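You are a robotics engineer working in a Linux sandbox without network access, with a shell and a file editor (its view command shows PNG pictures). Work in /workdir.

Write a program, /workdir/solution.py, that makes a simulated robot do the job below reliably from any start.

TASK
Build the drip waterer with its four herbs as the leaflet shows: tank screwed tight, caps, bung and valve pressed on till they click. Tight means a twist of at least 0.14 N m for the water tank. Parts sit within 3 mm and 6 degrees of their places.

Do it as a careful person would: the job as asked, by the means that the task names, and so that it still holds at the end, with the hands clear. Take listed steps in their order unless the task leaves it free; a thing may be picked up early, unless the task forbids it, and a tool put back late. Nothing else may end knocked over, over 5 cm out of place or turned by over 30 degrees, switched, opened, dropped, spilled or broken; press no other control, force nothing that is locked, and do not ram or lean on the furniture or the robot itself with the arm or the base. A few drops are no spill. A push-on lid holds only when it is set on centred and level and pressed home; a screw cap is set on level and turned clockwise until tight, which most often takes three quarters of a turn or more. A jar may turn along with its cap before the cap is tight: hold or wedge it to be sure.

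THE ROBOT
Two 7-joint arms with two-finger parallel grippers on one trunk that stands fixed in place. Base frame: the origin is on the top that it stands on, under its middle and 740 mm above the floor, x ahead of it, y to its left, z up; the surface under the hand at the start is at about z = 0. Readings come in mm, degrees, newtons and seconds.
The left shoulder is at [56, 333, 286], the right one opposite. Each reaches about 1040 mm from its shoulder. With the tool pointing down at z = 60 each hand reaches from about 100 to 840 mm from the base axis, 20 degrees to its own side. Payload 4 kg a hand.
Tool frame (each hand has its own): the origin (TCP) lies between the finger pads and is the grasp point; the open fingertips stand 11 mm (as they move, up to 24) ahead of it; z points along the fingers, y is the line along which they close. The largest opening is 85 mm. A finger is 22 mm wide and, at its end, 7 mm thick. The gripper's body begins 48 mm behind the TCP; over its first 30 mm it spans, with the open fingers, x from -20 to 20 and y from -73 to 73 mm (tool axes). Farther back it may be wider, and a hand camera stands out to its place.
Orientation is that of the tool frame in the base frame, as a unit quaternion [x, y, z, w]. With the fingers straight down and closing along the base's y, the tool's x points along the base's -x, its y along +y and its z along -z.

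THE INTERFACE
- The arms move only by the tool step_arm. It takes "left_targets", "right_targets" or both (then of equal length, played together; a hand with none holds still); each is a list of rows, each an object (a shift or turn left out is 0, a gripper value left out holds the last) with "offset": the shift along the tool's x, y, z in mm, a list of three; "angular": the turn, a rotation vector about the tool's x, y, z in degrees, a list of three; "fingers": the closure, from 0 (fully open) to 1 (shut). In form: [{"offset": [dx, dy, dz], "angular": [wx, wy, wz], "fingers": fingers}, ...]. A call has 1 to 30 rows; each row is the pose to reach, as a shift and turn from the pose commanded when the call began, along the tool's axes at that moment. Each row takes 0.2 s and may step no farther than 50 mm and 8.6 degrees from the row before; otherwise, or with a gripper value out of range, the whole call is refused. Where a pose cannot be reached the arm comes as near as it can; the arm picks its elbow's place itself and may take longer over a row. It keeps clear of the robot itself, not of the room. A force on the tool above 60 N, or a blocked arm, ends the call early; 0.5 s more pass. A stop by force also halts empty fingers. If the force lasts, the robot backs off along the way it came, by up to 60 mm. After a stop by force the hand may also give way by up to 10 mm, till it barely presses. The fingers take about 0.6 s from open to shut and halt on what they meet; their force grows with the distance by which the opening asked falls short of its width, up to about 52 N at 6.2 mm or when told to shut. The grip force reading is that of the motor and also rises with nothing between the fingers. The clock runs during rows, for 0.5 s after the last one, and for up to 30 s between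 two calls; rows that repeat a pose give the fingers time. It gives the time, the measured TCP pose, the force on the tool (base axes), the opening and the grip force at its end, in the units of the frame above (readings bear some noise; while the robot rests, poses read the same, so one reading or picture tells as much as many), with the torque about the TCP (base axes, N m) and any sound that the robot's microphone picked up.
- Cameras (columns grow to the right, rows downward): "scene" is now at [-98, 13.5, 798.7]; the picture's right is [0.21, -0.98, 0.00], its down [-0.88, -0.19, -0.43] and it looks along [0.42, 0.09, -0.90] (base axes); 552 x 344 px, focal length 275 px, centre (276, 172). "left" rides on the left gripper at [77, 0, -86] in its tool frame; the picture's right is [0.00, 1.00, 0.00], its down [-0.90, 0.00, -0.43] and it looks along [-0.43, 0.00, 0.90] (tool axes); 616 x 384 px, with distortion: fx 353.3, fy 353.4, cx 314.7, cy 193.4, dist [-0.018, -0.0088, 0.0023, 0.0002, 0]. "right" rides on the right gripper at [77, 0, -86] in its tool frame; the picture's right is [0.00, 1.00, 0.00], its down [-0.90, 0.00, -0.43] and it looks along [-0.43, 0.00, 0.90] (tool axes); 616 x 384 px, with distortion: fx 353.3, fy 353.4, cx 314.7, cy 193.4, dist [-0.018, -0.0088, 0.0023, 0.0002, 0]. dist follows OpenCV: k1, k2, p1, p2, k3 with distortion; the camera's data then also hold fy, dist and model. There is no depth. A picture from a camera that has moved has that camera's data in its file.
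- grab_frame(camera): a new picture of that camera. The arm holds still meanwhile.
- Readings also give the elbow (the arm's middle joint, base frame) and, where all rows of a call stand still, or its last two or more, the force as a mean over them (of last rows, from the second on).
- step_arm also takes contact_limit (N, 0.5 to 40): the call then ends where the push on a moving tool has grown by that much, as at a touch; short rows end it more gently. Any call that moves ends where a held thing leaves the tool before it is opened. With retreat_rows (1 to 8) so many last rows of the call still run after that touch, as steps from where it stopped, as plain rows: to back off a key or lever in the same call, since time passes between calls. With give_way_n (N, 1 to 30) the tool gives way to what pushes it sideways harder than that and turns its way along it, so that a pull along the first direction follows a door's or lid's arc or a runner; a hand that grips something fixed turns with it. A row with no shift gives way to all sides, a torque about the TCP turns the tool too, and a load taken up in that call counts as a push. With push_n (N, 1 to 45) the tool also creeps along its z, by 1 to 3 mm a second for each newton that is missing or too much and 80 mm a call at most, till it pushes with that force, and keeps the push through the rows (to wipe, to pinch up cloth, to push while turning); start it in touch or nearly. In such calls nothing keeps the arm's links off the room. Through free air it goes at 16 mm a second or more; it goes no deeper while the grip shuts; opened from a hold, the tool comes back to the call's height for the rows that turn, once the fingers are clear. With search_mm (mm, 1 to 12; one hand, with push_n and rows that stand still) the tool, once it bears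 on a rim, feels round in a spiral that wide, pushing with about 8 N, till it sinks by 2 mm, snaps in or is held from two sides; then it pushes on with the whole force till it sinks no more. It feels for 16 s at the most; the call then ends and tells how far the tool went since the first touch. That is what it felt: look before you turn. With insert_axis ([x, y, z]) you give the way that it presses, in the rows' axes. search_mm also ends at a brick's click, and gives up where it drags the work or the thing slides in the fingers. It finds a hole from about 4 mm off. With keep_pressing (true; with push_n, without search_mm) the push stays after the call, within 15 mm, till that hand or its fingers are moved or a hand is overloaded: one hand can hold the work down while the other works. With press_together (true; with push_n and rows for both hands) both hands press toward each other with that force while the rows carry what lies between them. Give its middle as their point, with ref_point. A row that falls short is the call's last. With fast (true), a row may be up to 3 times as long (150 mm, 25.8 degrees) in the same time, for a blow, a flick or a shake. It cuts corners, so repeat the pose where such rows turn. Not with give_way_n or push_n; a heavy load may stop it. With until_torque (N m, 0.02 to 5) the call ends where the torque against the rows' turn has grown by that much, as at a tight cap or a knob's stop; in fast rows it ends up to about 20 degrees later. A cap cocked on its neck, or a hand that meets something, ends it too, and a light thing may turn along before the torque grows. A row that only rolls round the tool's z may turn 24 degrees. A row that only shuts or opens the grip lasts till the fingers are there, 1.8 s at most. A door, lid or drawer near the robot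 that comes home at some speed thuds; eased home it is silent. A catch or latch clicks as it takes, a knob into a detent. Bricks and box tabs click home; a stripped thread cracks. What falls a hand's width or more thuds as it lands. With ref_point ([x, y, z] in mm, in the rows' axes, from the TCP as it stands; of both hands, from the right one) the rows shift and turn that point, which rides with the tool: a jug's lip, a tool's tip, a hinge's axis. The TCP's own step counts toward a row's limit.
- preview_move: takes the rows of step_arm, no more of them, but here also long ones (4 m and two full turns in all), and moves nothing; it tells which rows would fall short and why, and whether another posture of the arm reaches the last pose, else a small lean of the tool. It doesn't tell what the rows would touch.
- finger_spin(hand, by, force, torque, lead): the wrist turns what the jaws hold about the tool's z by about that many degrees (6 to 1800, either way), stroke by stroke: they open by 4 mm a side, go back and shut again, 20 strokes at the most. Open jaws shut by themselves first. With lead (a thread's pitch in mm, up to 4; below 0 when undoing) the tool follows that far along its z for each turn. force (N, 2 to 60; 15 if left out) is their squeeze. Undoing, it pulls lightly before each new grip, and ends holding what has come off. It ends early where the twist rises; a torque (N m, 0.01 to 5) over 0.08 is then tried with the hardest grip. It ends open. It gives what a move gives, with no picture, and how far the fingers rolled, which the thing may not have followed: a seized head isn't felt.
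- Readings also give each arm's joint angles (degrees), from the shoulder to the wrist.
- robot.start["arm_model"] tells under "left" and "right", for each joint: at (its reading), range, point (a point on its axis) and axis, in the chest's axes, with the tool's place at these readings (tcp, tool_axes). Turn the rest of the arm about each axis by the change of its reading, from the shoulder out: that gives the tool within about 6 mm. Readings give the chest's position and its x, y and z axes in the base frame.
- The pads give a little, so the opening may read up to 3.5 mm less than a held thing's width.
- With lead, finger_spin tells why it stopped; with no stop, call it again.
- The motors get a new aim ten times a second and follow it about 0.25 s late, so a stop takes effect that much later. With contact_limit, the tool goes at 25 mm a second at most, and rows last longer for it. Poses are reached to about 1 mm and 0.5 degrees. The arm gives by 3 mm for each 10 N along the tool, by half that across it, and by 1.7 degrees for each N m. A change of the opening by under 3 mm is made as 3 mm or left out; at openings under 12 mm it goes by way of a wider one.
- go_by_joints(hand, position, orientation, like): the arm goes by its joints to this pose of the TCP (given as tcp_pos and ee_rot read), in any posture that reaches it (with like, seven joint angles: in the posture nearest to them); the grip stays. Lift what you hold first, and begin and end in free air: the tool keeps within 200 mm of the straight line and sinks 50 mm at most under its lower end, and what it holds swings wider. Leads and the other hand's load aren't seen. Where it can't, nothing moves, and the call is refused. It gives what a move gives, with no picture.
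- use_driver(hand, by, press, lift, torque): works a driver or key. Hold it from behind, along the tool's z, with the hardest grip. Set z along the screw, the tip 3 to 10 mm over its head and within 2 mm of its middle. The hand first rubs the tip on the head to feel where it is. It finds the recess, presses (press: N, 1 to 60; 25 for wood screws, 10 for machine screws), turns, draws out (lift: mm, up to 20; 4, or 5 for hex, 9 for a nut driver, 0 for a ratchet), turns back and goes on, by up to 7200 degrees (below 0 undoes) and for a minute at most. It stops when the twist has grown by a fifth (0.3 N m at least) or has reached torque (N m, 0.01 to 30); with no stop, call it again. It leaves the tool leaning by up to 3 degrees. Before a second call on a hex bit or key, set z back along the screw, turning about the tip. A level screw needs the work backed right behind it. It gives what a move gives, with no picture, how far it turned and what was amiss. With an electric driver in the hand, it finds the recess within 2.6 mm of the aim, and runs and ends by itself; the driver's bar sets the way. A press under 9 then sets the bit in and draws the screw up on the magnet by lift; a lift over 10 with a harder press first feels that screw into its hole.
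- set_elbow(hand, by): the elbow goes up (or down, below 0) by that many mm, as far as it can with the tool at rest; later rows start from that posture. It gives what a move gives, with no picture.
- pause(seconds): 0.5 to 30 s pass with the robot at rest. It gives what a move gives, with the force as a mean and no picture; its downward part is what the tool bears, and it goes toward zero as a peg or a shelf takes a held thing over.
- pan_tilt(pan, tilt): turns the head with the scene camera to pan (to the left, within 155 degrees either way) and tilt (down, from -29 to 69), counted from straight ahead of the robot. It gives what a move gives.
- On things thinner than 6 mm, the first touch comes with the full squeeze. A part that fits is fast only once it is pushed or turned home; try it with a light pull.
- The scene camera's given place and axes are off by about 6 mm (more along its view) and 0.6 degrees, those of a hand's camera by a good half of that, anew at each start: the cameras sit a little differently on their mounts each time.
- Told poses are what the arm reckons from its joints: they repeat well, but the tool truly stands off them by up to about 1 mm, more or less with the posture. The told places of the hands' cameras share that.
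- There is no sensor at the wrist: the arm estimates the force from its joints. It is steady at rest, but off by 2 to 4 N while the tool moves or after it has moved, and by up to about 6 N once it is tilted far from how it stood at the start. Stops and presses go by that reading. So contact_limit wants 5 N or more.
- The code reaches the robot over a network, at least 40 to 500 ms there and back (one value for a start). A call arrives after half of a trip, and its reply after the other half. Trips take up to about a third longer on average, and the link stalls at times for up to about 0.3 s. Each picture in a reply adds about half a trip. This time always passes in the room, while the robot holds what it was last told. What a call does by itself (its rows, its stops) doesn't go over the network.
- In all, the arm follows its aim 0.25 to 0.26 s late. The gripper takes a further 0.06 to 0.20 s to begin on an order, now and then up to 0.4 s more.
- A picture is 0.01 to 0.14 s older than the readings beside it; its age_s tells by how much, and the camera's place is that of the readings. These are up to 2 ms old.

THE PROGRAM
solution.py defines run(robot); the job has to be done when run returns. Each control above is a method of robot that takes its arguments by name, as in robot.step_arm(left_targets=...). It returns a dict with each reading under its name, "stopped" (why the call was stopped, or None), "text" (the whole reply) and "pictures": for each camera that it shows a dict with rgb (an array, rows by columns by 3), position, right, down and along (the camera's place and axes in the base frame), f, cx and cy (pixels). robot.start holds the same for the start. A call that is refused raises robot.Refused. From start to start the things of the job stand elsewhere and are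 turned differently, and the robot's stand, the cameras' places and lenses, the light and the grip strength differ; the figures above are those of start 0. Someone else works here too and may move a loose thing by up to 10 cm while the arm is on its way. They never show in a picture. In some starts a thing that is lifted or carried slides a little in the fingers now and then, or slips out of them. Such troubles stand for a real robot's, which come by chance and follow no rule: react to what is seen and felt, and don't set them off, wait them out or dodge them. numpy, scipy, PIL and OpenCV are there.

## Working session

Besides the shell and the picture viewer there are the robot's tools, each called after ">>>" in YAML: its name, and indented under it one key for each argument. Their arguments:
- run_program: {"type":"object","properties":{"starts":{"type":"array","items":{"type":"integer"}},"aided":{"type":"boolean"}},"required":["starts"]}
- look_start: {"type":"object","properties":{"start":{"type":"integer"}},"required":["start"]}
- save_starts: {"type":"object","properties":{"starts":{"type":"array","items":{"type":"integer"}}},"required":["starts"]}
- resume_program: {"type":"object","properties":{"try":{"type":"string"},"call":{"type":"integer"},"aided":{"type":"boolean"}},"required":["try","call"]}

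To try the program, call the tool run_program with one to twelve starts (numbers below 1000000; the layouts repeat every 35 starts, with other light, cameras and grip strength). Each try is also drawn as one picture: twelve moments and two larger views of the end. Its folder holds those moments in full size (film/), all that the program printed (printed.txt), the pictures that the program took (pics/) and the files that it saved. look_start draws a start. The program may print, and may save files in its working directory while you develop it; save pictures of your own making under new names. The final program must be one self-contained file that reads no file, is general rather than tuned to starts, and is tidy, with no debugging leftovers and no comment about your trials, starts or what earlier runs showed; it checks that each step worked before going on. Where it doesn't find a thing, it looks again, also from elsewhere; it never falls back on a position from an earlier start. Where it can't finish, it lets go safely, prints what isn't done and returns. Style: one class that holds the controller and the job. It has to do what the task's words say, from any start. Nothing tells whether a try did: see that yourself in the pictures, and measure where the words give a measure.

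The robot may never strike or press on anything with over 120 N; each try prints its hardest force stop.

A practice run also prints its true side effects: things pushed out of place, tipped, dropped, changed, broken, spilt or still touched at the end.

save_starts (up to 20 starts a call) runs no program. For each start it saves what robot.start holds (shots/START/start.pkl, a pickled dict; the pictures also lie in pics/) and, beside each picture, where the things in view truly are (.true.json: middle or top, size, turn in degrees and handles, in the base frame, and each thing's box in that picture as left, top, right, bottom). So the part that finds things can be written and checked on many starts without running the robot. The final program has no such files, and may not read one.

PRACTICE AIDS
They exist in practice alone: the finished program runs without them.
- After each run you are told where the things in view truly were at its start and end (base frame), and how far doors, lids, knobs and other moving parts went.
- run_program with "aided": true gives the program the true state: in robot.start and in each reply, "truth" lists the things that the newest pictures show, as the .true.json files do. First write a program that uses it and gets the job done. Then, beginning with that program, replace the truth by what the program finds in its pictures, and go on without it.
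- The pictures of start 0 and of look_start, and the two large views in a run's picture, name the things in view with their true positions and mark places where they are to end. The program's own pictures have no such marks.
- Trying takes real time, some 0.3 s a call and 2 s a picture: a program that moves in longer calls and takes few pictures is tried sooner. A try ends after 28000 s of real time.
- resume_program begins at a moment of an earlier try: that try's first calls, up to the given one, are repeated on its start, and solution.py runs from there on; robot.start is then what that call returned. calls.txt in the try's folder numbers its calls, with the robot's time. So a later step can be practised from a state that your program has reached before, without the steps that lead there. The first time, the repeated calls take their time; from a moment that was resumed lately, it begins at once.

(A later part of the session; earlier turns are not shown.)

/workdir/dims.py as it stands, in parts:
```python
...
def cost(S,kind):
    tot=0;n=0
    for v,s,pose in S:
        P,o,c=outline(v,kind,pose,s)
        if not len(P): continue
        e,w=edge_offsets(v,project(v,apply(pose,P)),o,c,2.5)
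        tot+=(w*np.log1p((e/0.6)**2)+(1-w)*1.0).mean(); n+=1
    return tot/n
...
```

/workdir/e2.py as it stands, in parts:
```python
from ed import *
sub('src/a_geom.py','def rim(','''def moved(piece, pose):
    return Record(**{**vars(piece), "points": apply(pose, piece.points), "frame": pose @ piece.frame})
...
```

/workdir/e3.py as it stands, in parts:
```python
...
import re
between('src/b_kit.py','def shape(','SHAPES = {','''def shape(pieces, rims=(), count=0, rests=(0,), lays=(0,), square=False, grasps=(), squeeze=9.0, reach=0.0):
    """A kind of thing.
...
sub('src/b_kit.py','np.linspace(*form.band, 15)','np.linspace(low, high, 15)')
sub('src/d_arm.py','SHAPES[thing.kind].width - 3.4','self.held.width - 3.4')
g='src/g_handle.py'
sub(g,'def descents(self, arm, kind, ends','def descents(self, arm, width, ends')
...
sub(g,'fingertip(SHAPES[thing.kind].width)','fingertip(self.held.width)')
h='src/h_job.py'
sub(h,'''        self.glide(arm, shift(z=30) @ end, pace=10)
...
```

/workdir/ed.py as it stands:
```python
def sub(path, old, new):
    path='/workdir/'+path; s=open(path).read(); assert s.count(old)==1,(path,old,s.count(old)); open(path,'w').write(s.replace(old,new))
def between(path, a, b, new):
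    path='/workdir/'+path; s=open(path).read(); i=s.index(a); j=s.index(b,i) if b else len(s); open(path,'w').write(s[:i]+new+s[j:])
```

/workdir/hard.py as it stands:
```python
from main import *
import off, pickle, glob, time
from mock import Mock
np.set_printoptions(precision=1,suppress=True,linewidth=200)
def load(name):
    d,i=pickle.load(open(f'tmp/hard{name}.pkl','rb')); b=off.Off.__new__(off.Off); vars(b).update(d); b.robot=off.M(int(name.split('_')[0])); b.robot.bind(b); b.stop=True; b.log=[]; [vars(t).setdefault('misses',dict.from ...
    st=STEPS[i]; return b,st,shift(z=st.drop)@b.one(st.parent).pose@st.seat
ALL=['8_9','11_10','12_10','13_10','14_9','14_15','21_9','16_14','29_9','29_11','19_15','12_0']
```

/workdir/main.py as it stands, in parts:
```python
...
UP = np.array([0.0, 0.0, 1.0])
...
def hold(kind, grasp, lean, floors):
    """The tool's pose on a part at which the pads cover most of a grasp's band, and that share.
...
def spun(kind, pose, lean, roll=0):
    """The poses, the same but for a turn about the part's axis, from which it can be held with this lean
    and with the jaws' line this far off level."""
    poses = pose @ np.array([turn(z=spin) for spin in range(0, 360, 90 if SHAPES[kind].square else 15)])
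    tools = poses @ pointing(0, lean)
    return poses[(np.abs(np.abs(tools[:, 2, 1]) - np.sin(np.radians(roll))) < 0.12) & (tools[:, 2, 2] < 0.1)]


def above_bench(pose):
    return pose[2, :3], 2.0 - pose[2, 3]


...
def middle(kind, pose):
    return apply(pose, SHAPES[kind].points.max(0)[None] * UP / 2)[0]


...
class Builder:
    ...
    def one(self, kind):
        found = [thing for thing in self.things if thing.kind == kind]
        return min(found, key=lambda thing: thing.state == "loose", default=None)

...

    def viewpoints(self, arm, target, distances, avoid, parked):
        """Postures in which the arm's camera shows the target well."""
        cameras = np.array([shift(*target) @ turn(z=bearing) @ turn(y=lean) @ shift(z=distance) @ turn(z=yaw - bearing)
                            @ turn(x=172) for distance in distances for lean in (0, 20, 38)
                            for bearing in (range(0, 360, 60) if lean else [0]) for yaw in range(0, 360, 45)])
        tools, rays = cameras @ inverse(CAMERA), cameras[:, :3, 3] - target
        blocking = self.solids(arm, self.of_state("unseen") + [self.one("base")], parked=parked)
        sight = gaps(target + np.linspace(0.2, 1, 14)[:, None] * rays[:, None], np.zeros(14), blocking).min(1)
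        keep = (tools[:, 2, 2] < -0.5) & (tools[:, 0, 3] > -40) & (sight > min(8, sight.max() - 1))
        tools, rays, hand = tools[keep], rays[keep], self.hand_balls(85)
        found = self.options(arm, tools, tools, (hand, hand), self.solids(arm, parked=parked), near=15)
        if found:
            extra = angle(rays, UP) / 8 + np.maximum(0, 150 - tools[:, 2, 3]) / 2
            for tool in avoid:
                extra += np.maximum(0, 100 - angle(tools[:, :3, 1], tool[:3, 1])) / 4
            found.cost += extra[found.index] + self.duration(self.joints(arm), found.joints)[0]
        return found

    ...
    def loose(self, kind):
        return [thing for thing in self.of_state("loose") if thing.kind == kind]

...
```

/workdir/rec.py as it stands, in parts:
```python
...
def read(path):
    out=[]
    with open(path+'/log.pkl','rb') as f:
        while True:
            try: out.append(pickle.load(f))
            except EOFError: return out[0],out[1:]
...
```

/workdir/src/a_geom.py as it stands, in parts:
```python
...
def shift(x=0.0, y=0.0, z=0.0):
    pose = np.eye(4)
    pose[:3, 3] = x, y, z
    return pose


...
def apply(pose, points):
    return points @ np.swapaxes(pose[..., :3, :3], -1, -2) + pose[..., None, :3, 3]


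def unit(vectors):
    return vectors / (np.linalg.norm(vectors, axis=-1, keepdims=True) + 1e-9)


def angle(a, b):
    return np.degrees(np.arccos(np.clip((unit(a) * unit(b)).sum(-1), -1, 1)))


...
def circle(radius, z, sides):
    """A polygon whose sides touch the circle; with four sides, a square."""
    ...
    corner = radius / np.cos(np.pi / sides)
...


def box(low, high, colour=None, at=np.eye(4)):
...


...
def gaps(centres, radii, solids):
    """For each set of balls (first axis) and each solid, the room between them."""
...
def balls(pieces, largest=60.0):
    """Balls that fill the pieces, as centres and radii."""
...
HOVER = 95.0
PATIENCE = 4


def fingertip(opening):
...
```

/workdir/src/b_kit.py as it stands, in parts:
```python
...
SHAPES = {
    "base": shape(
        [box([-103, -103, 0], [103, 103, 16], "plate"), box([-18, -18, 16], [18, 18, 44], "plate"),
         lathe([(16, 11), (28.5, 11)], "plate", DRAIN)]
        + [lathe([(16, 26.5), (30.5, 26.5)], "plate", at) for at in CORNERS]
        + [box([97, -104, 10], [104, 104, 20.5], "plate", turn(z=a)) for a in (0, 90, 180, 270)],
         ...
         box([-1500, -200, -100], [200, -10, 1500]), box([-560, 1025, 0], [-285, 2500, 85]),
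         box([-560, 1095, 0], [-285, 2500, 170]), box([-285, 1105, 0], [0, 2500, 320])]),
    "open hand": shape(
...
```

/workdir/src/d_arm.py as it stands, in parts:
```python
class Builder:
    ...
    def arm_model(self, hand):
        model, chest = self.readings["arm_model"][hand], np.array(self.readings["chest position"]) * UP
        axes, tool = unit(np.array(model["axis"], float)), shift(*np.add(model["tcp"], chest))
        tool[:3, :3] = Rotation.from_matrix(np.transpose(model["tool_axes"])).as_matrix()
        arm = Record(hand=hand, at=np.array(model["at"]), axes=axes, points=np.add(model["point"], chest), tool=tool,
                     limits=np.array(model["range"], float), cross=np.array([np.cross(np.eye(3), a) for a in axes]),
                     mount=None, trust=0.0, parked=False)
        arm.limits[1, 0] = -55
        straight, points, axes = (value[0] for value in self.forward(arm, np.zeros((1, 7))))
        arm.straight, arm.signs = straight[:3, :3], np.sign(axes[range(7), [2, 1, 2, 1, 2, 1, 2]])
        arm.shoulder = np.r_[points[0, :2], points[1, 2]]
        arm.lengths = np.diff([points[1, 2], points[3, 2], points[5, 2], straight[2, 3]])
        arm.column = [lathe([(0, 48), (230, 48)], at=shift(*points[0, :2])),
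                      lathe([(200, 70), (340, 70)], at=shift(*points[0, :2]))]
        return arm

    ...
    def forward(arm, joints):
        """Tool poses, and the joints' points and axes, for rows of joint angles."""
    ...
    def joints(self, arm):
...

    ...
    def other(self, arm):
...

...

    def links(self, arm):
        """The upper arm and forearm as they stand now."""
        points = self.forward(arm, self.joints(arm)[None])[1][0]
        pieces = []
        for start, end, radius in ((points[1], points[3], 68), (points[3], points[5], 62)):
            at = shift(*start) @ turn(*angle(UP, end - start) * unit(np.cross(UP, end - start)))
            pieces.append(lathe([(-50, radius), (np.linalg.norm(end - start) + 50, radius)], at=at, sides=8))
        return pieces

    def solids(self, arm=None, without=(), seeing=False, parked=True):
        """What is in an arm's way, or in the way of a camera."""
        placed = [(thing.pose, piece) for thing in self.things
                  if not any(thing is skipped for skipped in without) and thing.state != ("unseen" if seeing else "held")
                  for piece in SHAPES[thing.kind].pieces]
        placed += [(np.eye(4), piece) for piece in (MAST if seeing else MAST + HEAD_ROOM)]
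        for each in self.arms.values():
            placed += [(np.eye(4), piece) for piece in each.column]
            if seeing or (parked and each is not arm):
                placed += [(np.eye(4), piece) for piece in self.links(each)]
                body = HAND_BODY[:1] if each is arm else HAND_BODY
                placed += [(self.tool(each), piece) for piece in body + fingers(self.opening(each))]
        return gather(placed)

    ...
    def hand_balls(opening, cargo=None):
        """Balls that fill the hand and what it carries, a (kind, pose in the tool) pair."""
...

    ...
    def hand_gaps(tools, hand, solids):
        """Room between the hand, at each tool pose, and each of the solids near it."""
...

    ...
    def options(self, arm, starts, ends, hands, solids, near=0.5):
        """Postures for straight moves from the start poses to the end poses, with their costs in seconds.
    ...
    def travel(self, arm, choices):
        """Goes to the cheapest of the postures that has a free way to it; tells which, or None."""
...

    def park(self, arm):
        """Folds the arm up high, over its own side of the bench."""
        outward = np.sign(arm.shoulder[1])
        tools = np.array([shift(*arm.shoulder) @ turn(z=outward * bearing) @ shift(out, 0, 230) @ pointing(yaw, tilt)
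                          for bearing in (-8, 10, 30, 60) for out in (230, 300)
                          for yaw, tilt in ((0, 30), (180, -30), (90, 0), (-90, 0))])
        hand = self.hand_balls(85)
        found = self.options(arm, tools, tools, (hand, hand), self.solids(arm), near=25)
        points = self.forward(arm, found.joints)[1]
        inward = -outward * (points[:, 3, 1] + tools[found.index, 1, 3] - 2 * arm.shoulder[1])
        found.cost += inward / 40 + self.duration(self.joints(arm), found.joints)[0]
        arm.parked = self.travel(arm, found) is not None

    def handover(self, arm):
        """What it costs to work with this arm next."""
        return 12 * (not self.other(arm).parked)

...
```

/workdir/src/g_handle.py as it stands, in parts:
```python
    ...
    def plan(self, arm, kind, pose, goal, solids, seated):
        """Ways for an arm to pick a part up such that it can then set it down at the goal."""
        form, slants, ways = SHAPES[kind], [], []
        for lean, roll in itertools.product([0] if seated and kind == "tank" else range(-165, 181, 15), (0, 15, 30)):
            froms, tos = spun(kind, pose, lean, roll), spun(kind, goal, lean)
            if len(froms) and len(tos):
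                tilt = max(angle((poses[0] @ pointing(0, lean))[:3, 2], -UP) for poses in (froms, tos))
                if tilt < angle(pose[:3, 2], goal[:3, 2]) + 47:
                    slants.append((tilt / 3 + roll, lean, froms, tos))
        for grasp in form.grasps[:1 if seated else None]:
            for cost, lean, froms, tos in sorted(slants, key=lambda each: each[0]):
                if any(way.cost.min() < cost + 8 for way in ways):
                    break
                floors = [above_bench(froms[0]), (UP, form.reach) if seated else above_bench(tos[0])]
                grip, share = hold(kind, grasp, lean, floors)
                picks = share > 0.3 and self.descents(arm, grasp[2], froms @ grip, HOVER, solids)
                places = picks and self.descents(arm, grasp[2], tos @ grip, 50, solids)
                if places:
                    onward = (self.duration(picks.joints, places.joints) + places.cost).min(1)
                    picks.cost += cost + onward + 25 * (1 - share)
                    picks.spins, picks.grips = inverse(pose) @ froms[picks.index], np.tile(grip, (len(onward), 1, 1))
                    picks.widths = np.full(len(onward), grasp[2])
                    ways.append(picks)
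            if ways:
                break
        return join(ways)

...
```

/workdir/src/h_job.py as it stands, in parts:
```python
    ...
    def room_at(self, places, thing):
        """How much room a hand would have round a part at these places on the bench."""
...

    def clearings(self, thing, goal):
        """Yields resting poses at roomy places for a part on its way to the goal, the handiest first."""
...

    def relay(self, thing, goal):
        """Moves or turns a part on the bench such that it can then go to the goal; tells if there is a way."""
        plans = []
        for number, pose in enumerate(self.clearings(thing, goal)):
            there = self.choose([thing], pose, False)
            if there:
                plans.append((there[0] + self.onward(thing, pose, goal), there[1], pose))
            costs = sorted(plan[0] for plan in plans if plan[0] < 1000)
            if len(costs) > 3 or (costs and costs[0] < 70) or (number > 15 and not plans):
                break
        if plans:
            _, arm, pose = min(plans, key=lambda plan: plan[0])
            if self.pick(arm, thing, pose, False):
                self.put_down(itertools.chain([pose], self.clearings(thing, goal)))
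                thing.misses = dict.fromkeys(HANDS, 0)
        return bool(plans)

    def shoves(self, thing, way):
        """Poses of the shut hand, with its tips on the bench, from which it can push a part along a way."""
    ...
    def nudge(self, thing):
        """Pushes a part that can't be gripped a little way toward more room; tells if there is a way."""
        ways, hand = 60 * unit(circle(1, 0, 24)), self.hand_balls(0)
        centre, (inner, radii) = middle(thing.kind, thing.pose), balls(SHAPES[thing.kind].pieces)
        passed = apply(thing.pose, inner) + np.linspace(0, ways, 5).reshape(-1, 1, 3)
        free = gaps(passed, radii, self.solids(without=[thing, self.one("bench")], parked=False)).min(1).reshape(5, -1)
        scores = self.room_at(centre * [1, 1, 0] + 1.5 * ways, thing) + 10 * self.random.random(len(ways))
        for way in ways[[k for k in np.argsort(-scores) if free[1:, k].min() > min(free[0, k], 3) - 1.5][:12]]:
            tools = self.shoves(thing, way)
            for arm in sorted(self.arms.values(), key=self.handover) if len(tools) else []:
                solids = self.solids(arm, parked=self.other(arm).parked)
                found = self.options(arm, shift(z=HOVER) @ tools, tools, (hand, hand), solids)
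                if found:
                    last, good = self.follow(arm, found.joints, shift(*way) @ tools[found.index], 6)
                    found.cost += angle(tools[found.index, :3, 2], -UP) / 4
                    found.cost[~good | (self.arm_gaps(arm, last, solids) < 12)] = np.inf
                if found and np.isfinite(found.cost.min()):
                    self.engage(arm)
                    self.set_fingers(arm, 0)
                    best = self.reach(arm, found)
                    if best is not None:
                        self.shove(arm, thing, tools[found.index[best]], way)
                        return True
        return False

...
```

View /workdir/runs/030_start19/up.png

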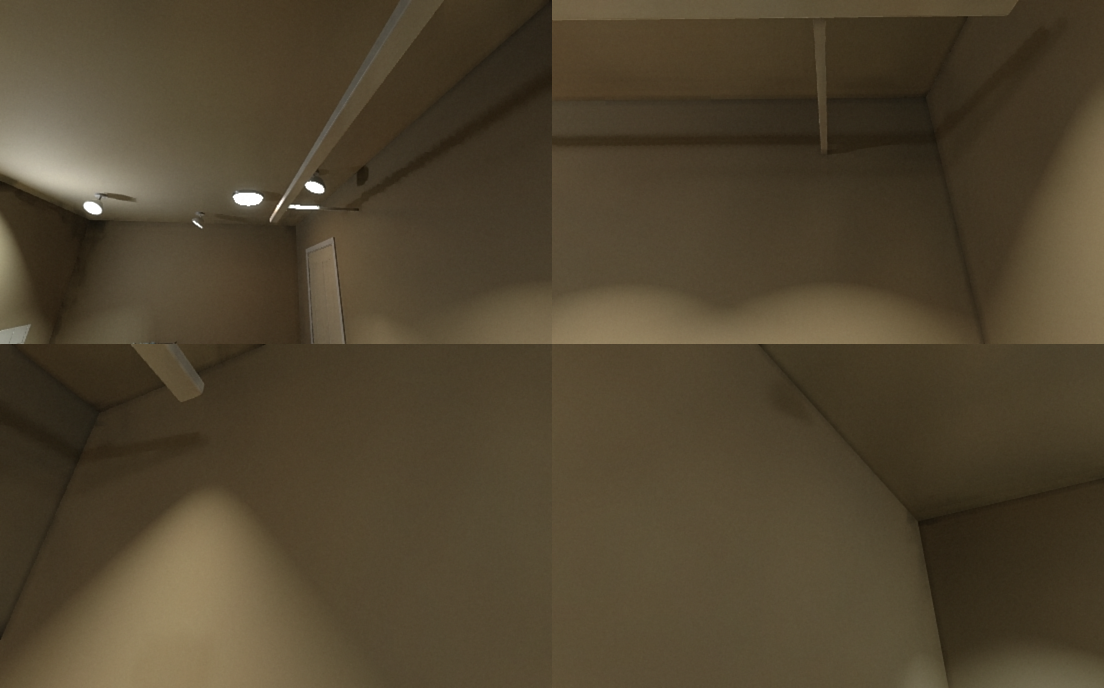

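```bash
cd /workdir; cat > e1.py <<'E'
from ed import *
sub('src/b_kit.py','''box([-285, 1105, 0], [0, 2500, 320])]),''','''box([-285, 1105, 0], [0, 2500, 320]),
         box([-600, -20, 1150], [20, 2500, 1500])]),''')
sub('src/a_geom.py','PATIENCE = 4\n','PATIENCE = 4\nPARKED = np.array([0.0, -15, 0, 50, 0, 60, 0])\n')
between('src/d_arm.py','    def park(','    def handover(','''    def park(self, arm):
        """Raises the arm over its own shoulder, where it is out of the other's way."""
        goals = np.array([PARKED + [pan, 0, 0, 0, 0, 0, roll] for pan in (0, -15, 15) for roll in range(-135, 136, 45)])
        room = self.hand_gaps(self.forward(arm, goals)[0], self.hand_balls(85), self.solids(arm)).min(1)
        costs = np.where(room > 20, np.abs(goals - self.joints(arm))[:, 6] / 20 + np.abs(goals[:, 0]), np.inf)
        arm.parked = self.travel(arm, Record(joints=goals, cost=costs)) is not None

''')
sub('src/d_arm.py','''    def links(self, arm):
        """The upper arm and forearm as they stand now."""
        points = self.forward(arm, self.joints(arm)[None])[1][0]
''','''    def links(self, arm, joints):
        """The upper arm and the forearm."""
        points = self.forward(arm, joints[None])[1][0]
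''')
sub('src/d_arm.py','''    def solids(self, arm=None, without=(), seeing=False, parked=True):
        """What is in an arm's way, or in the way of a camera."""
''','''    def solids(self, arm=None, without=(), seeing=False, now=True):
        """What is in the way of an arm or a camera: now, or else once the other arm is parked."""
''')
sub('src/d_arm.py','''            if seeing or (parked and each is not arm):
                placed += [(np.eye(4), piece) for piece in self.links(each)]
                body''','''            if seeing or each is not arm:
                placed += [(np.eye(4), piece) for piece in self.links(each, self.joints(each) if now else PARKED)]
            if seeing or (now and each is not arm):
                body''')
import re
for f in 'e_look h_job g_handle f_find'.split():
    p=f'/workdir/src/{f}.py'; s=open(p).read()
    s=s.replace('parked=self.other(arm).parked','now=False').replace('parked=False','now=False').replace('parked=parked','now=now').replace('avoid, parked)','avoid, now)')
    open(p,'w').write(s)
for f in ('off.py','t40.py'):
    s=open(f).read().replace('parked=False','now=False'); open(f,'w').write(s)
sub('src/g_handle.py','if tilt < angle(pose[:3, 2], goal[:3, 2]) + 47:','if tilt < angle(pose[:3, 2], goal[:3, 2]) + (47 if seated else 65):')
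sub('src/h_job.py','''        plans = []
        for number, pose in enumerate(self.clearings(thing, goal)):
''','''        plans = []
        for pose in self.clearings(thing, goal) if self.grippable(thing) else []:
''')
sub('src/h_job.py','''(costs and costs[0] < 70) or (number > 15 and not plans):''','''(costs and costs[0] < 70):''')
sub('src/h_job.py','''    def relay(''','''    def grippable(self, thing):
        return any(thing.misses[arm.hand] < PATIENCE
                   and self.plan(arm, thing.kind, thing.pose, thing.pose, self.solids(arm, [thing], now=False), False)
                   for arm in self.arms.values())

    def relay(''')
sub('hard.py',"for t in b.things]","for t in b.things]; [setattr(a,'parked',False) for a in b.arms.values()]")
E
python3 e1.py; python3 build.py; cat > t43.py <<'E'
from hard import *
for name in ('12_10','21_9'):
    b,st,goal=load(name); thing=min(b.loose(st.kind),key=lambda t:t.pose[0,3]); self=b
    ways, hand = 60 * unit(circle(1, 0, 24)), self.hand_balls(0)
    centre, (inner, radii) = middle(thing.kind, thing.pose), balls(SHAPES[thing.kind].pieces); print(centre,thing.pose[:3,2])
    passed = apply(thing.pose, inner) + np.linspace(0, ways, 5).reshape(-1, 1, 3)
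    free = gaps(passed, radii, self.solids(without=[thing, self.one("bench")], now=False)).min(1).reshape(5, -1)
    sc=self.room_at(centre * [1, 1, 0] + 1.5 * ways, thing)
    for k,way in enumerate(ways):
        if free[1:,k].min()<min(free[0,k],3)-1.5: continue
        t=time.process_time(); tools=b.shoves(thing,way); o=[]
        for arm in b.arms.values():
            f=len(tools) and b.options(arm,shift(z=HOVER)@tools,tools,(hand,hand),b.solids(arm,now=False)); o.append(f and len(f.cost))
        print(way,free[:,k],'%.0f'%sc[k],len(tools),o,'%.1f'%(time.process_time()-t))
E
OMP_NUM_THREADS=1 python3 t43.py
```

```text
[ 496.  -222.     6.2] [0.3 0.9 0.1]
[59.5  7.8  0. ] [-0.1 14.8 29.6 44.5 59.4] 42 0 [0, 0] 0.1
[55.4 23.   0. ] [-0.1 13.7 27.6 41.5 55.3] 20 0 [0, 0] 0.0
[47.6 36.5  0. ] [-0.1 11.8 23.7 35.6 47.5] 0 0 [0, 0] 0.0
[36.5 47.6  0. ] [-0.1  9.  18.1 27.3 36.4] -11 0 [0, 0] 0.0
[23.  55.4  0. ] [-0.1  5.6 11.4 17.1 22.8] -8 0 [0, 0] 0.0
[ 7.8 59.5  0. ] [-0.1  1.8  3.8  5.8  7.7] 8 4 [None, None] 0.1
[  7.8 -59.5   0. ] [-0.1  1.8  3.8  5.8  7.7] 24 1 [None, None] 0.1
[ 23.  -55.4   0. ] [-0.1  5.6 11.4 17.1 22.8] 46 0 [0, 0] 0.1
[ 36.5 -47.6   0. ] [-0.1  9.  18.1 27.3 36.4] 66 0 [0, 0] 0.1
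[ 47.6 -36.5   0. ] [-0.1 11.8 23.7 35.6 47.5] 83 0 [0, 0] 0.0
[ 55.4 -23.    0. ] [-0.1 13.7 27.6 41.5 55.3] 88 0 [0, 0] 0.0
[59.5 -7.8  0. ] [-0.1 14.8 29.6 44.5 59.4] 65 0 [0, 0] 0.0
[ 21.  -82.    6.2] [ 1.  -0.1  0.1]
[59.5  7.8  0. ] [20.6 20.1 22.5 27.4 34.4] 11 9 [None, None] 0.1
[55.4 23.   0. ] [20.6 16.2 14.7 16.2 20.5] 4 7 [None, None] 0.1
[47.6 36.5  0. ] [20.6 12.6  6.9  4.4  5.4] -8 3 [None, 9] 0.1
[-55.4  23.    0. ] [20.6 16.1 12.1  6.7  2.5] -60 4 [None, 18] 0.1
[-59.5   7.8   0. ] [20.6 20.  19.9 18.1 18.1] -50 8 [None, 46] 0.1
[-59.5  -7.8   0. ] [20.6 23.9 27.6 29.9 33.5] -26 11 [None, 56] 0.1
[-55.4 -23.    0. ] [20.6 27.5 34.8 41.2 47.8] -6 8 [None, 36] 0.1
[-47.6 -36.5   0. ] [20.6 30.5 41.1 51.5 60.6] 6 6 [None, 18] 0.1
[-36.5 -47.6   0. ] [20.6 33.  45.9 58.8 71.7] 22 5 [None, None] 0.1
[-23.  -55.4   0. ] [20.6 34.7 49.  63.4 77.9] 43 7 [None, None] 0.1
[ -7.8 -59.5   0. ] [20.6 35.5 50.5 65.4 80.3] 37 7 [None, None] 0.1
[  7.8 -59.5   0. ] [20.6 35.5 50.5 65.4 80.4] 31 9 [None, None] 0.1
[ 23.  -55.4   0. ] [20.6 34.7 49.  63.5 78.1] 35 7 [None, None] 0.1
[ 36.5 -47.6   0. ] [20.6 33.  46.1 59.6 73.5] 40 7 [None, None] 0.1
[ 47.6 -36.5   0. ] [20.6 30.6 41.8 53.9 66.6] 33 6 [None, None] 0.1
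[ 55.4 -23.    0. ] [20.6 27.5 36.3 46.5 57.7] 25 9 [None, None] 0.1
[59.5 -7.8  0. ] [20.6 24.  29.8 37.6 46.9] 18 10 [None, None] 0.1
```

```bash
cd /workdir; cat > t40.py <<'E'
from hard import *
for name,xy in (('21_9',(21,-82)),('14_9',(110,0)),('11_10',(54,-203)),('16_14',(31,-252))):
    b,st,goal=load(name); th=min(b.loose(st.kind),key=lambda t:np.linalg.norm(middle(t.kind,t.pose)[:2]-xy)); print(name)
    for arm in b.arms.values():
        sol=b.solids(arm,[th],now=False)
        for mode,w,H in (('vert',0,95),('vert',0,50),('bis',.5,95),('axis',.85,95)):
            out=''
            for gi,g in enumerate(SHAPES[th.kind].grasps):
              for roll in (0,15,30):
                o=''
                for lean in range(-165,181,15):
                    f=spun(th.kind,th.pose,lean,roll)
                    if not len(f): continue
                    grip,sh=hold(th.kind,g,lean,[above_bench(f[0])])
                    if sh<=.3: continue
                    E=f@grip; S=E.copy(); S[:,:3,3]+=H*unit((1-w)*UP-w*E[:,:3,2])
                    p=b.options(arm,S,E,(b.hand_balls(g[2]+7),b.hand_balls(g[2])),sol)
                    if p: o+=f' {lean}:{p.cost.min():.0f}'
                if o: out+=f' |g{gi}r{roll}'+o
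            if out: print('  ',arm.hand,mode,H,out[:200])
E
OMP_NUM_THREADS=1 python3 t40.py
```

```text
21_9
   right vert 50  |g0r15 30:7
   right bis 95  |g0r0 -45:9 30:7 45:11 |g0r15 -45:7 30:7 |g1r0 30:9
   right axis 95  |g0r0 -45:9 30:7 45:10 |g0r15 -45:6 30:7 |g1r0 30:9
   left vert 50  |g0r15 -45:5 30:5 45:5
   left bis 95  |g0r0 -45:6 30:6 45:8 |g0r15 -60:10 -45:6 30:6 45:6 60:10 |g1r0 30:8
   left axis 95  |g0r0 -45:6 30:6 45:7 |g0r15 -60:9 -45:6 30:6 45:6 60:9 |g1r0 30:8
14_9
11_10
   right vert 95  |g0r15 -135:14 135:13
   right vert 50  |g0r15 -135:13 30:10 135:11
   right bis 95  |g0r15 -135:13 30:9 135:13
   right axis 95  |g0r15 -135:14 30:9 135:14
   left vert 50  |g0r0 105:12 |g0r15 -90:12 -75:6 -60:6 -45:7 30:8 45:7 60:6 75:6 90:12 |g1r15 -75:5 75:5 |g2r0 90:14
   left bis 95  |g0r15 -90:15 -45:7 30:9 45:7 90:15 |g1r15 -75:6 75:6 |g2r0 90:15
   left axis 95  |g0r15 -75:7 -60:6 -45:7 45:7 60:7 75:7 |g1r15 -75:6 75:6 |g2r0 90:14
16_14
   right vert 95  |g0r0 45:20
   right vert 50  |g0r0 -60:17 45:14
   right bis 95  |g0r0 -60:10 -45:11 45:10
   right axis 95  |g0r0 -60:11 -45:10 45:10
   left vert 95  |g0r0 -60:9
   left vert 50  |g0r0 -60:8 45:18
   left bis 95  |g0r0 -60:8 -45:10 30:12 45:10
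   left axis 95  |g0r0 -60:8 -45:9 30:11 45:9
```

```bash
cd /workdir && wc -l src/*.py && cat build.py && cat src/a_geom.py src/b_kit.py
```

```text
  193 src/a_geom.py
  148 src/b_kit.py
  289 src/c_see.py
  313 src/d_arm.py
  115 src/e_look.py
  140 src/f_find.py
  130 src/g_handle.py
  292 src/h_job.py
 1620 total
import glob
open('/workdir/main.py','w').write(''.join(open(f).read() for f in sorted(glob.glob('/workdir/src/*.py'))))
"""Builds the drip waterer in the order of its leaflet.

The head camera finds the bench; the hand cameras find every part by its colour and
measure it by fitting its outline.  Each part is then picked, measured again in the
fingers, set into its seat and checked.  Units: mm, degrees, newtons; poses are 4 x 4.
"""
import itertools
from types import SimpleNamespace as Record

import cv2
import numpy as np
from scipy.sparse.csgraph import dijkstra
from scipy.spatial.distance import cdist
from scipy.spatial.transform import Rotation

HANDS = ("right", "left")
UP = np.array([0.0, 0.0, 1.0])


# ---------------------------------------------------------------------------- geometry

def shift(x=0.0, y=0.0, z=0.0):
    pose = np.eye(4)
    pose[:3, 3] = x, y, z
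    return pose


def twist(step):
    """The pose of a shift followed by a rotation vector."""
    pose = shift(*step[:3])
    pose[:3, :3] = cv2.Rodrigues(np.radians(step[3:6]))[0]
    return pose


def turn(x=0.0, y=0.0, z=0.0):
    return twist([0.0, 0.0, 0.0, x, y, z])


def untwist(pose):
    return np.r_[pose[:3, 3], Rotation.from_matrix(pose[:3, :3]).as_rotvec(degrees=True)]


def inverse(pose):
    return np.linalg.inv(pose)


def apply(pose, points):
    return points @ np.swapaxes(pose[..., :3, :3], -1, -2) + pose[..., None, :3, 3]


def unit(vectors):
    return vectors / (np.linalg.norm(vectors, axis=-1, keepdims=True) + 1e-9)


def angle(a, b):
    return np.degrees(np.arccos(np.clip((unit(a) * unit(b)).sum(-1), -1, 1)))


def pointing(yaw, tilt):
    """A tool that points down; a positive tilt brings its camera to the low side."""
    return turn(z=yaw) @ turn(y=180.0 - tilt)


def grid(*axes):
    return np.stack(np.meshgrid(*axes, indexing="ij"), -1).reshape(-1, len(axes))


def join(records):
    """One record of arrays from several; None if there are none."""
    records = [vars(record) for record in records if record]
    return Record(**{key: np.concatenate([r[key] for r in records]) for key in records[0]}) if records else None


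def circle(radius, z, sides):
    """A polygon whose sides touch the circle; with four sides, a square."""
    angles = (np.arange(sides) + 0.5) * 2 * np.pi / sides
    corner = radius / np.cos(np.pi / sides)
    return np.c_[corner * np.cos(angles), corner * np.sin(angles), np.full(sides, z)]


def box(low, high, colour=None, at=np.eye(4)):
    low, high = np.array(low, float), np.array(high, float)
    return Record(colour=colour, points=apply(at, grid(*zip(low, high))), rounding=0.0,
                  frame=at @ shift(*(low + high) / 2), half=np.abs(high - low) / 2)


def lathe(profile, colour=None, at=np.eye(4), sides=32):
    """A convex turned piece from its (height, radius) profile."""
    heights, radii = np.array(profile, float).T
    points = np.vstack([circle(radius, z, sides) for z, radius in profile])
    return Record(colour=colour, points=apply(at, points), rounding=radii.max(),
                  frame=at @ shift(z=(heights[0] + heights[-1]) / 2),
                  half=np.array([radii.max(), radii.max(), np.ptp(heights) / 2]))


def moved(piece, pose):
    return Record(**{**vars(piece), "points": apply(pose, piece.points), "frame": pose @ piece.frame})


def rim(radius, z, colour, at=np.eye(4), sides=24, hole=False):
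    """An edge on a level face, which shows more of the colour than the hole or ground beside it."""
    points = apply(at, circle(radius, z, sides))[::-1 if hole else 1]
    return Record(colour=colour, start=points, end=np.roll(points, -1, 0), normal=at[:3, 2])


def gather(placed):
    """Packs (pose, piece) pairs into arrays for distance and sight tests."""
    return Record(into=inverse(np.array([pose @ piece.frame for pose, piece in placed])),
                  half=np.array([piece.half for _, piece in placed]),
                  rounding=np.array([piece.rounding for _, piece in placed]))


def gaps(centres, radii, solids):
    """For each set of balls (first axis) and each solid, the room between them."""
    into = solids.into[:, :3].astype(np.float32)
    flat = centres.reshape(-1, 3).astype(np.float32)
    core = (solids.half - solids.rounding[:, None] * [1, 1, 0]).astype(np.float32)
    x, y, z = (np.maximum(np.abs(flat @ into[:, k, :3].T + into[:, k, 3]) - core[:, k], 0) for k in range(3))
    side = np.maximum(np.sqrt(x * x + y * y) - solids.rounding.astype(np.float32), 0)
    apart = np.sqrt(side * side + z * z).reshape(len(centres), len(radii), len(into))
    return (apart - radii[:, None].astype(np.float32)).min(1)


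def hidden(eye, points, solids, pad=0.0):
    """Which points lie behind or inside a solid, seen from the eye."""
    start = apply(solids.into, eye[None])
    way = apply(solids.into, points) - start + 1e-9
    half = solids.half[:, None] + pad
    a, b = (-half - start) / way, (half - start) / way
    enter, leave = np.minimum(a, b).max(2), np.maximum(a, b).min(2)
    crossed = (enter < leave) & (enter < 1) & (enter > 0)
    along = -(start[..., :2] * way[..., :2]).sum(2) / (way[..., :2] ** 2).sum(2)
    nearest = start[..., :2] + np.clip(along, enter, np.minimum(leave, 1))[..., None] * way[..., :2]
    radius = np.where(solids.rounding > 0, solids.rounding + pad, np.inf)[:, None]
    return (crossed & (np.linalg.norm(nearest, axis=2) < radius)).any(0)


def balls(pieces, largest=60.0):
    """Balls that fill the pieces, as centres and radii."""
    centres, radii = [], []
    for piece in pieces:
        radius = min(piece.half.min(), largest)
        axes = [np.linspace(-room, room, int(np.ceil(room / radius - 0.1)) + 1) for room in piece.half - radius]
        inner = grid(*axes)
        if piece.rounding:
            out = np.linalg.norm(inner[:, :2], axis=1, keepdims=True) + 1e-9
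            inner[:, :2] *= np.minimum(1, (piece.rounding - radius) / out)
        centres.append(apply(piece.frame, inner))
        radii.append(np.full(len(inner), radius + 0.25 * max(radius - 4, 0) * (not piece.rounding)))
    return np.vstack(centres), np.concatenate(radii)


def zyz(rotations):
    """Both sets of Euler angles of the rotations."""
    first = np.stack([np.arctan2(rotations[:, 1, 2], rotations[:, 0, 2]),
                      np.arccos(np.clip(rotations[:, 2, 2], -1, 1)),
                      np.arctan2(rotations[:, 2, 1], -rotations[:, 2, 0])], 1)
    return first, first * [1, -1, 1] + [np.pi, 0, np.pi]


# ------------------------------------------------------------------------ the gripper

CAMERA = shift(77, 0, -86) @ turn(y=-25.5) @ turn(z=90)
PAD_HALF = 11.0
HOVER = 95.0
PATIENCE = 4
PARKED = np.array([0.0, -15, 0, 50, 0, 60, 0])


def fingertip(opening):
    """How far the fingertips stand ahead of the TCP."""
    return -32.85 + np.sqrt(57.15 ** 2 - (opening / 2 - 5.3) ** 2)


def fingers(opening):
    tip, inner = fingertip(opening), opening / 2
    return [box([-wide, side * (inner + near), tip - back], [wide, side * (inner + far), tip - front])
            for side in (1, -1)
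            for wide, near, far, back, front in ((PAD_HALF, 0, 7, 38, 0), (8, 7, 14, 40, 6), (14, 2, 33, 54, 36))
            ] + [box([-19, side * (inner - 5), -60], [19, side * min(inner + 42, 73), tip - 48]) for side in (1, -1)]


def pad(side):
    """The pad of a fully open finger, with its rounded end."""
    piece = box([-11, side * 42.5, -27], [11, side * 49.3, 11], "black")
    piece.points = np.array([[x * mirror, side * y, z] for x, z in ((10.7, -27), (10.7, 7.5), (9.3, 9.9), (0, 10.7))
                             for mirror in (1, -1) for y in (42.5, 49.3)])
    return piece


HAND_BODY = [box([-20, -73, -100], [20, 73, -50]), lathe([(-170, 42), (-80, 42)]),
             lathe([(-330, 50), (-150, 50)]), box([30, -17, -118], [100, 17, -80]),
             box([-58, -17, -121], [-26, 17, -81]), box([30, -47, -169], [74, 47, -137])]


# ---------------------------------------------------------------------------- the kit

CORNERS = [shift(58 * x, 58 * y) for x, y in ((1, 1), (1, -1), (-1, -1), (-1, 1))]
DRAIN = shift(x=-78)
UNDERSIDE = turn(x=180)
RACK_HOLES = [shift(-23.5, y) for y in (-72, -23.5, 25, 73.5)] + [shift(26.5, y) for y in (25, 73.5)]
POST_IN_RACK = shift(26.5, -47, 4)


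def shape(pieces, rims=(), count=0, rests=(0,), lays=(0,), square=False, grasps=(), squeeze=9.0, reach=0.0):
    """A kind of thing.

    rests: the tilts at which it can lie; lays: those at which it may be put down; grasps: the bands (lowest and
    highest place, width) by which it can be held, the first for fitting it; reach: the lowest height on it that
    the fingers may cover in its seat.
    """
    points = np.vstack([piece.points for piece in pieces])
    return Record(pieces=pieces, rims=list(rims), count=count, rests=rests, lays=lays, square=square, grasps=grasps,
                  squeeze=squeeze, reach=reach, points=points, size=np.linalg.norm(np.ptp(points, axis=0)) / 2)


SHAPES = {
    "base": shape(
        [box([-103, -103, 0], [103, 103, 16], "plate"), box([-18, -18, 16], [18, 18, 44], "plate"),
         lathe([(16, 11), (28.5, 11)], "plate", DRAIN)]
        + [lathe([(16, 26.5), (30.5, 26.5)], "plate", at) for at in CORNERS]
        + [box([97, -104, 10], [104, 104, 20.5], "plate", turn(z=a)) for a in (0, 90, 180, 270)],
        [rim(10.2, 44, "light", sides=4, hole=True), rim(17.85, 44, "light", sides=4),
         rim(5.9, 28.5, "light", DRAIN, 12, hole=True), rim(11.05, 28.5, "light", DRAIN, 12),
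         rim(98.2, 20.5, "light", sides=4, hole=True)]
        + [rim(23.2, 30.5, "light", at, hole=True) for at in CORNERS]
        + [rim(26.5, 30.5, "light", at) for at in CORNERS], square=True),
    "cross": shape(
        [box([-18.8, -18.8, 0], [18.8, 18.8, 29.7], "green"), lathe([(30, 5.2), (42, 5.2)], "green")]
        + [lathe([(24, 6.3), (72, 6.3)], "green", turn(z=a) @ shift(z=19) @ turn(y=90)) for a in (45, 135, 225, 315)]
        + [lathe([(7.3, 11.5), (30.8, 11.5)], "green", at) for at in CORNERS]
        + [lathe([(30.8, 9), (35.7, 9)], "green", at) for at in CORNERS],
        [rim(5.7, 35.7, "light", at, 12, hole=True) for at in CORNERS],
        count=1, square=True, grasps=[(8, 30, 38.4)], reach=14),
    "tank": shape(
        [lathe([(0, 29.5), (17.5, 29.5)], "green"), lathe([(17.5, 29), (100, 29.5)], "clear")],
        [rim(29.5, 100, "clear"), rim(26.3, 100, "clear", hole=True)],
        count=1, rests=(90, 0), lays=(0, 90), grasps=[(45, 100, 59), (18, 50, 59)], squeeze=6, reach=40),
    "lid": shape(
        [lathe([(6, 29.5), (16, 29.5), (18, 11)], "green"), lathe([(0, 22.5), (6, 22.5)], "green"),
         lathe([(16, 10.7), (30, 10.7)], "green")],
        [rim(4.8, 30, "light", sides=12, hole=True)],
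        count=1, grasps=[(18, 30, 21.4)], squeeze=7, reach=19),
    "herb": shape(
        [lathe([(46, 21), (47, 21)], "soil"), lathe([(38.5, 25), (46, 25)], "clay"),
         lathe([(0, 18), (38.5, 22.5)], "clay"), lathe([(47, 14), (70, 14), (83, 5)], "soil")],
        [rim(21.5, 46, "clay", hole=True)],
        count=4, grasps=[(38.5, 46, 50)], squeeze=4, reach=18),
    "strainer": shape(
        [lathe([(16, 29.5), (31, 29.5)], "white"), lathe([(0, 25), (2, 26.5), (16, 26.5)], "white")],
        [rim(23.5, 31, "light", hole=True)],
        count=1, grasps=[(16, 31, 59)], squeeze=5, reach=17.5),
    "cap": shape(
        [lathe([(0, 12.3), (18.6, 12.3), (20, 11.5)], "red")], [rim(9.5, 0, "light", UNDERSIDE, hole=True)],
        count=4, rests=(0, 90), lays=(0, 90), grasps=[(0, 20, 25)]),
    "bung": shape(
        [lathe([(10.3, 11.65), (23.8, 11.65), (25, 11)], "yellow"), lathe([(0, 3.6), (2, 4.8), (10.3, 4.8)], "yellow")],
        count=1, rests=(0, 90, 180), lays=(90,), grasps=[(10, 25, 24.2)], reach=11.5),
    "valve": shape(
        [lathe([(10.3, 8.7), (24, 8.7), (25, 7.8)], "blue"), lathe([(0, 3), (2.4, 4), (10.3, 4)], "blue")],
        count=1, rests=(90, 0, 180), lays=(90,), grasps=[(10, 25, 18), (19, 37, 18)], reach=8),
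    "dripper": shape(
        [lathe([(42.2, 7.3), (52, 7.3)], "black"), lathe([(0.2, 1.4), (10.8, 4.8), (42.2, 4.8)], "black")],
        count=4, rests=(86,), lays=(86,), grasps=[(42, 52, 14.6), (14, 32, 9.6), (2, 18, 9.6)], squeeze=6, reach=28),
    "post": shape(
        [lathe([(0, 8.4), (2, 10), (148, 10), (150, 8.4)], "metal", sides=4)], [rim(8.4, 150, "metal", sides=4)],
        rests=(90,), lays=(90,), square=True, grasps=[(115, 150, 20)], reach=90),
    "rack": shape(
        [lathe([(30, 5.5), (31, 5.5)], "hole", at, 12) for at in RACK_HOLES] + [box([-49, -97, 0], [49, 97, 30])],
        [rim(5.5, 30, "light", at, 12, hole=True) for at in RACK_HOLES]),
    "leaflet": shape(
        [box([-2, -213, 0], [2, 213, 90], "paper", turn(y=22)), box([-2, -213, 0], [14, 213, 318], at=turn(y=22)),
         box([-14, -213, 0], [2, 213, 305], at=shift(x=192) @ turn(y=-14)), box([60, -213, 0], [150, 213, 150])]),
    "bench": shape(
        [box([-800, -20, -100], [20, 2500, -2]), box([10, -100, -100], [200, 2500, 1500]),
         box([-1500, -200, -100], [200, -10, 1500]), box([-560, 1025, 0], [-285, 2500, 85]),
         box([-560, 1095, 0], [-285, 2500, 170]), box([-285, 1105, 0], [0, 2500, 320]),
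         box([-600, -20, 1150], [20, 2500, 1500])]),
    "open hand": shape(
        [pad(side) for side in (1, -1)]
        + [box([-wide, side * near, -60], [wide, side * far, front]) for side in (1, -1)
           for wide, near, far, front in ((8, 49, 58, 4), (19, 37, 73, -24))]),
    "low things": shape([box([-830, 0, 0], [0, 2500, 170])]),
    "tall things": shape([box([-270, 330, 0], [0, 2500, 320])]),
}
RACK_ON_BENCH, LEAFLET_ON_BENCH = shift(-298, 329), shift(-222, 612)
BAY = np.array([[-790, 10], [-10, 1090]])
MAST = [lathe([(0, 54), (100, 54)]), box([-125, -36, 95], [68, 36, 135]),
        lathe([(0, 26), (660, 26)], at=shift(-20, 0, 100) @ turn(y=-7))]
HEAD_ROOM = [box([-170, -60, 130], [40, 60, 620]), box([-260, -130, 620], [30, 130, 1100])]


TIGHT, PITCH = 0.28, 2.0


def step(kind, parent, seat, depth, entry, fixing=None, drop=0.0):
    """A step of the leaflet.  seat: the part's place on its parent; depth: how far it goes in; entry: the way
    that is left when it is surely in; drop: how far it slides by itself, as the fingers can't follow."""
    return Record(kind=kind, parent=parent, seat=seat, depth=depth, entry=entry, fixing=fixing, drop=drop)


STEPS = ([step("bung", "base", DRAIN @ shift(z=18.5), 10, 7.5, "press")]
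         + [step("herb", "base", at @ shift(z=16), 14.5, 10) for at in CORNERS]
         + [step("post", "base", shift(z=16), 28, 23), step("cross", "post", shift(z=132), 18, 13)]
         + [step("dripper", "cross", at @ shift(z=-6.3), 42, 26, drop=12) for at in CORNERS]
         + [step("cap", "cross", at @ shift(z=30.8), 15, 5, "press") for at in CORNERS]
         + [step("tank", "cross", shift(z=30), 12, 10, "screw"), step("strainer", "tank", shift(z=84), 16, 11),
            step("lid", "strainer", shift(z=25), 6, 3.5), step("valve", "lid", shift(z=20), 10, 7.5, "press")])


def hold(kind, grasp, lean, floors):
    """The tool's pose on a part at which the pads cover most of a grasp's band, and that share.

    floors: (normal, level) pairs, in the part's frame, that the fingers have to stay above.
    """
    form, (low, high, width) = SHAPES[kind], grasp
    tip = fingertip(width)
    places = grid(np.arange(-24.0, 25), np.arange(low - 25, high + 25))
    tools = np.tile(pointing(0, lean), (len(places), 1, 1))
    tools[:, [0, 2], 3] = places
    into = inverse(tools)
    band = apply(into, grid([0], [0], np.linspace(low, high, 15)))
    share = ((np.abs(band[..., 0]) < PAD_HALF - 0.5) & (np.abs(band[..., 2] - tip + 18) < 17.5)).mean(1)
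    share *= apply(into, form.points[::4])[..., 2].min(1) > -42
    tips = apply(tools, grid([-PAD_HALF, PAD_HALF], [-width / 2 - 4, width / 2 + 4], [tip]))
    for normal, level in floors:
        share *= (tips @ normal).min(1) >= level
    best = np.argmax(share - 0.004 * np.linalg.norm(band.mean(1) - [0, 0, tip - 14], axis=1))
    return tools[best], share[best]


def spun(kind, pose, lean, roll=0):
    """The poses, the same but for a turn about the part's axis, from which it can be held with this lean
    and with the jaws' line this far off level."""
    poses = pose @ np.array([turn(z=spin) for spin in range(0, 360, 90 if SHAPES[kind].square else 15)])
    tools = poses @ pointing(0, lean)
    return poses[(np.abs(np.abs(tools[:, 2, 1]) - np.sin(np.radians(roll))) < 0.12) & (tools[:, 2, 2] < 0.1)]


def above_bench(pose):
    return pose[2, :3], 2.0 - pose[2, 3]
```

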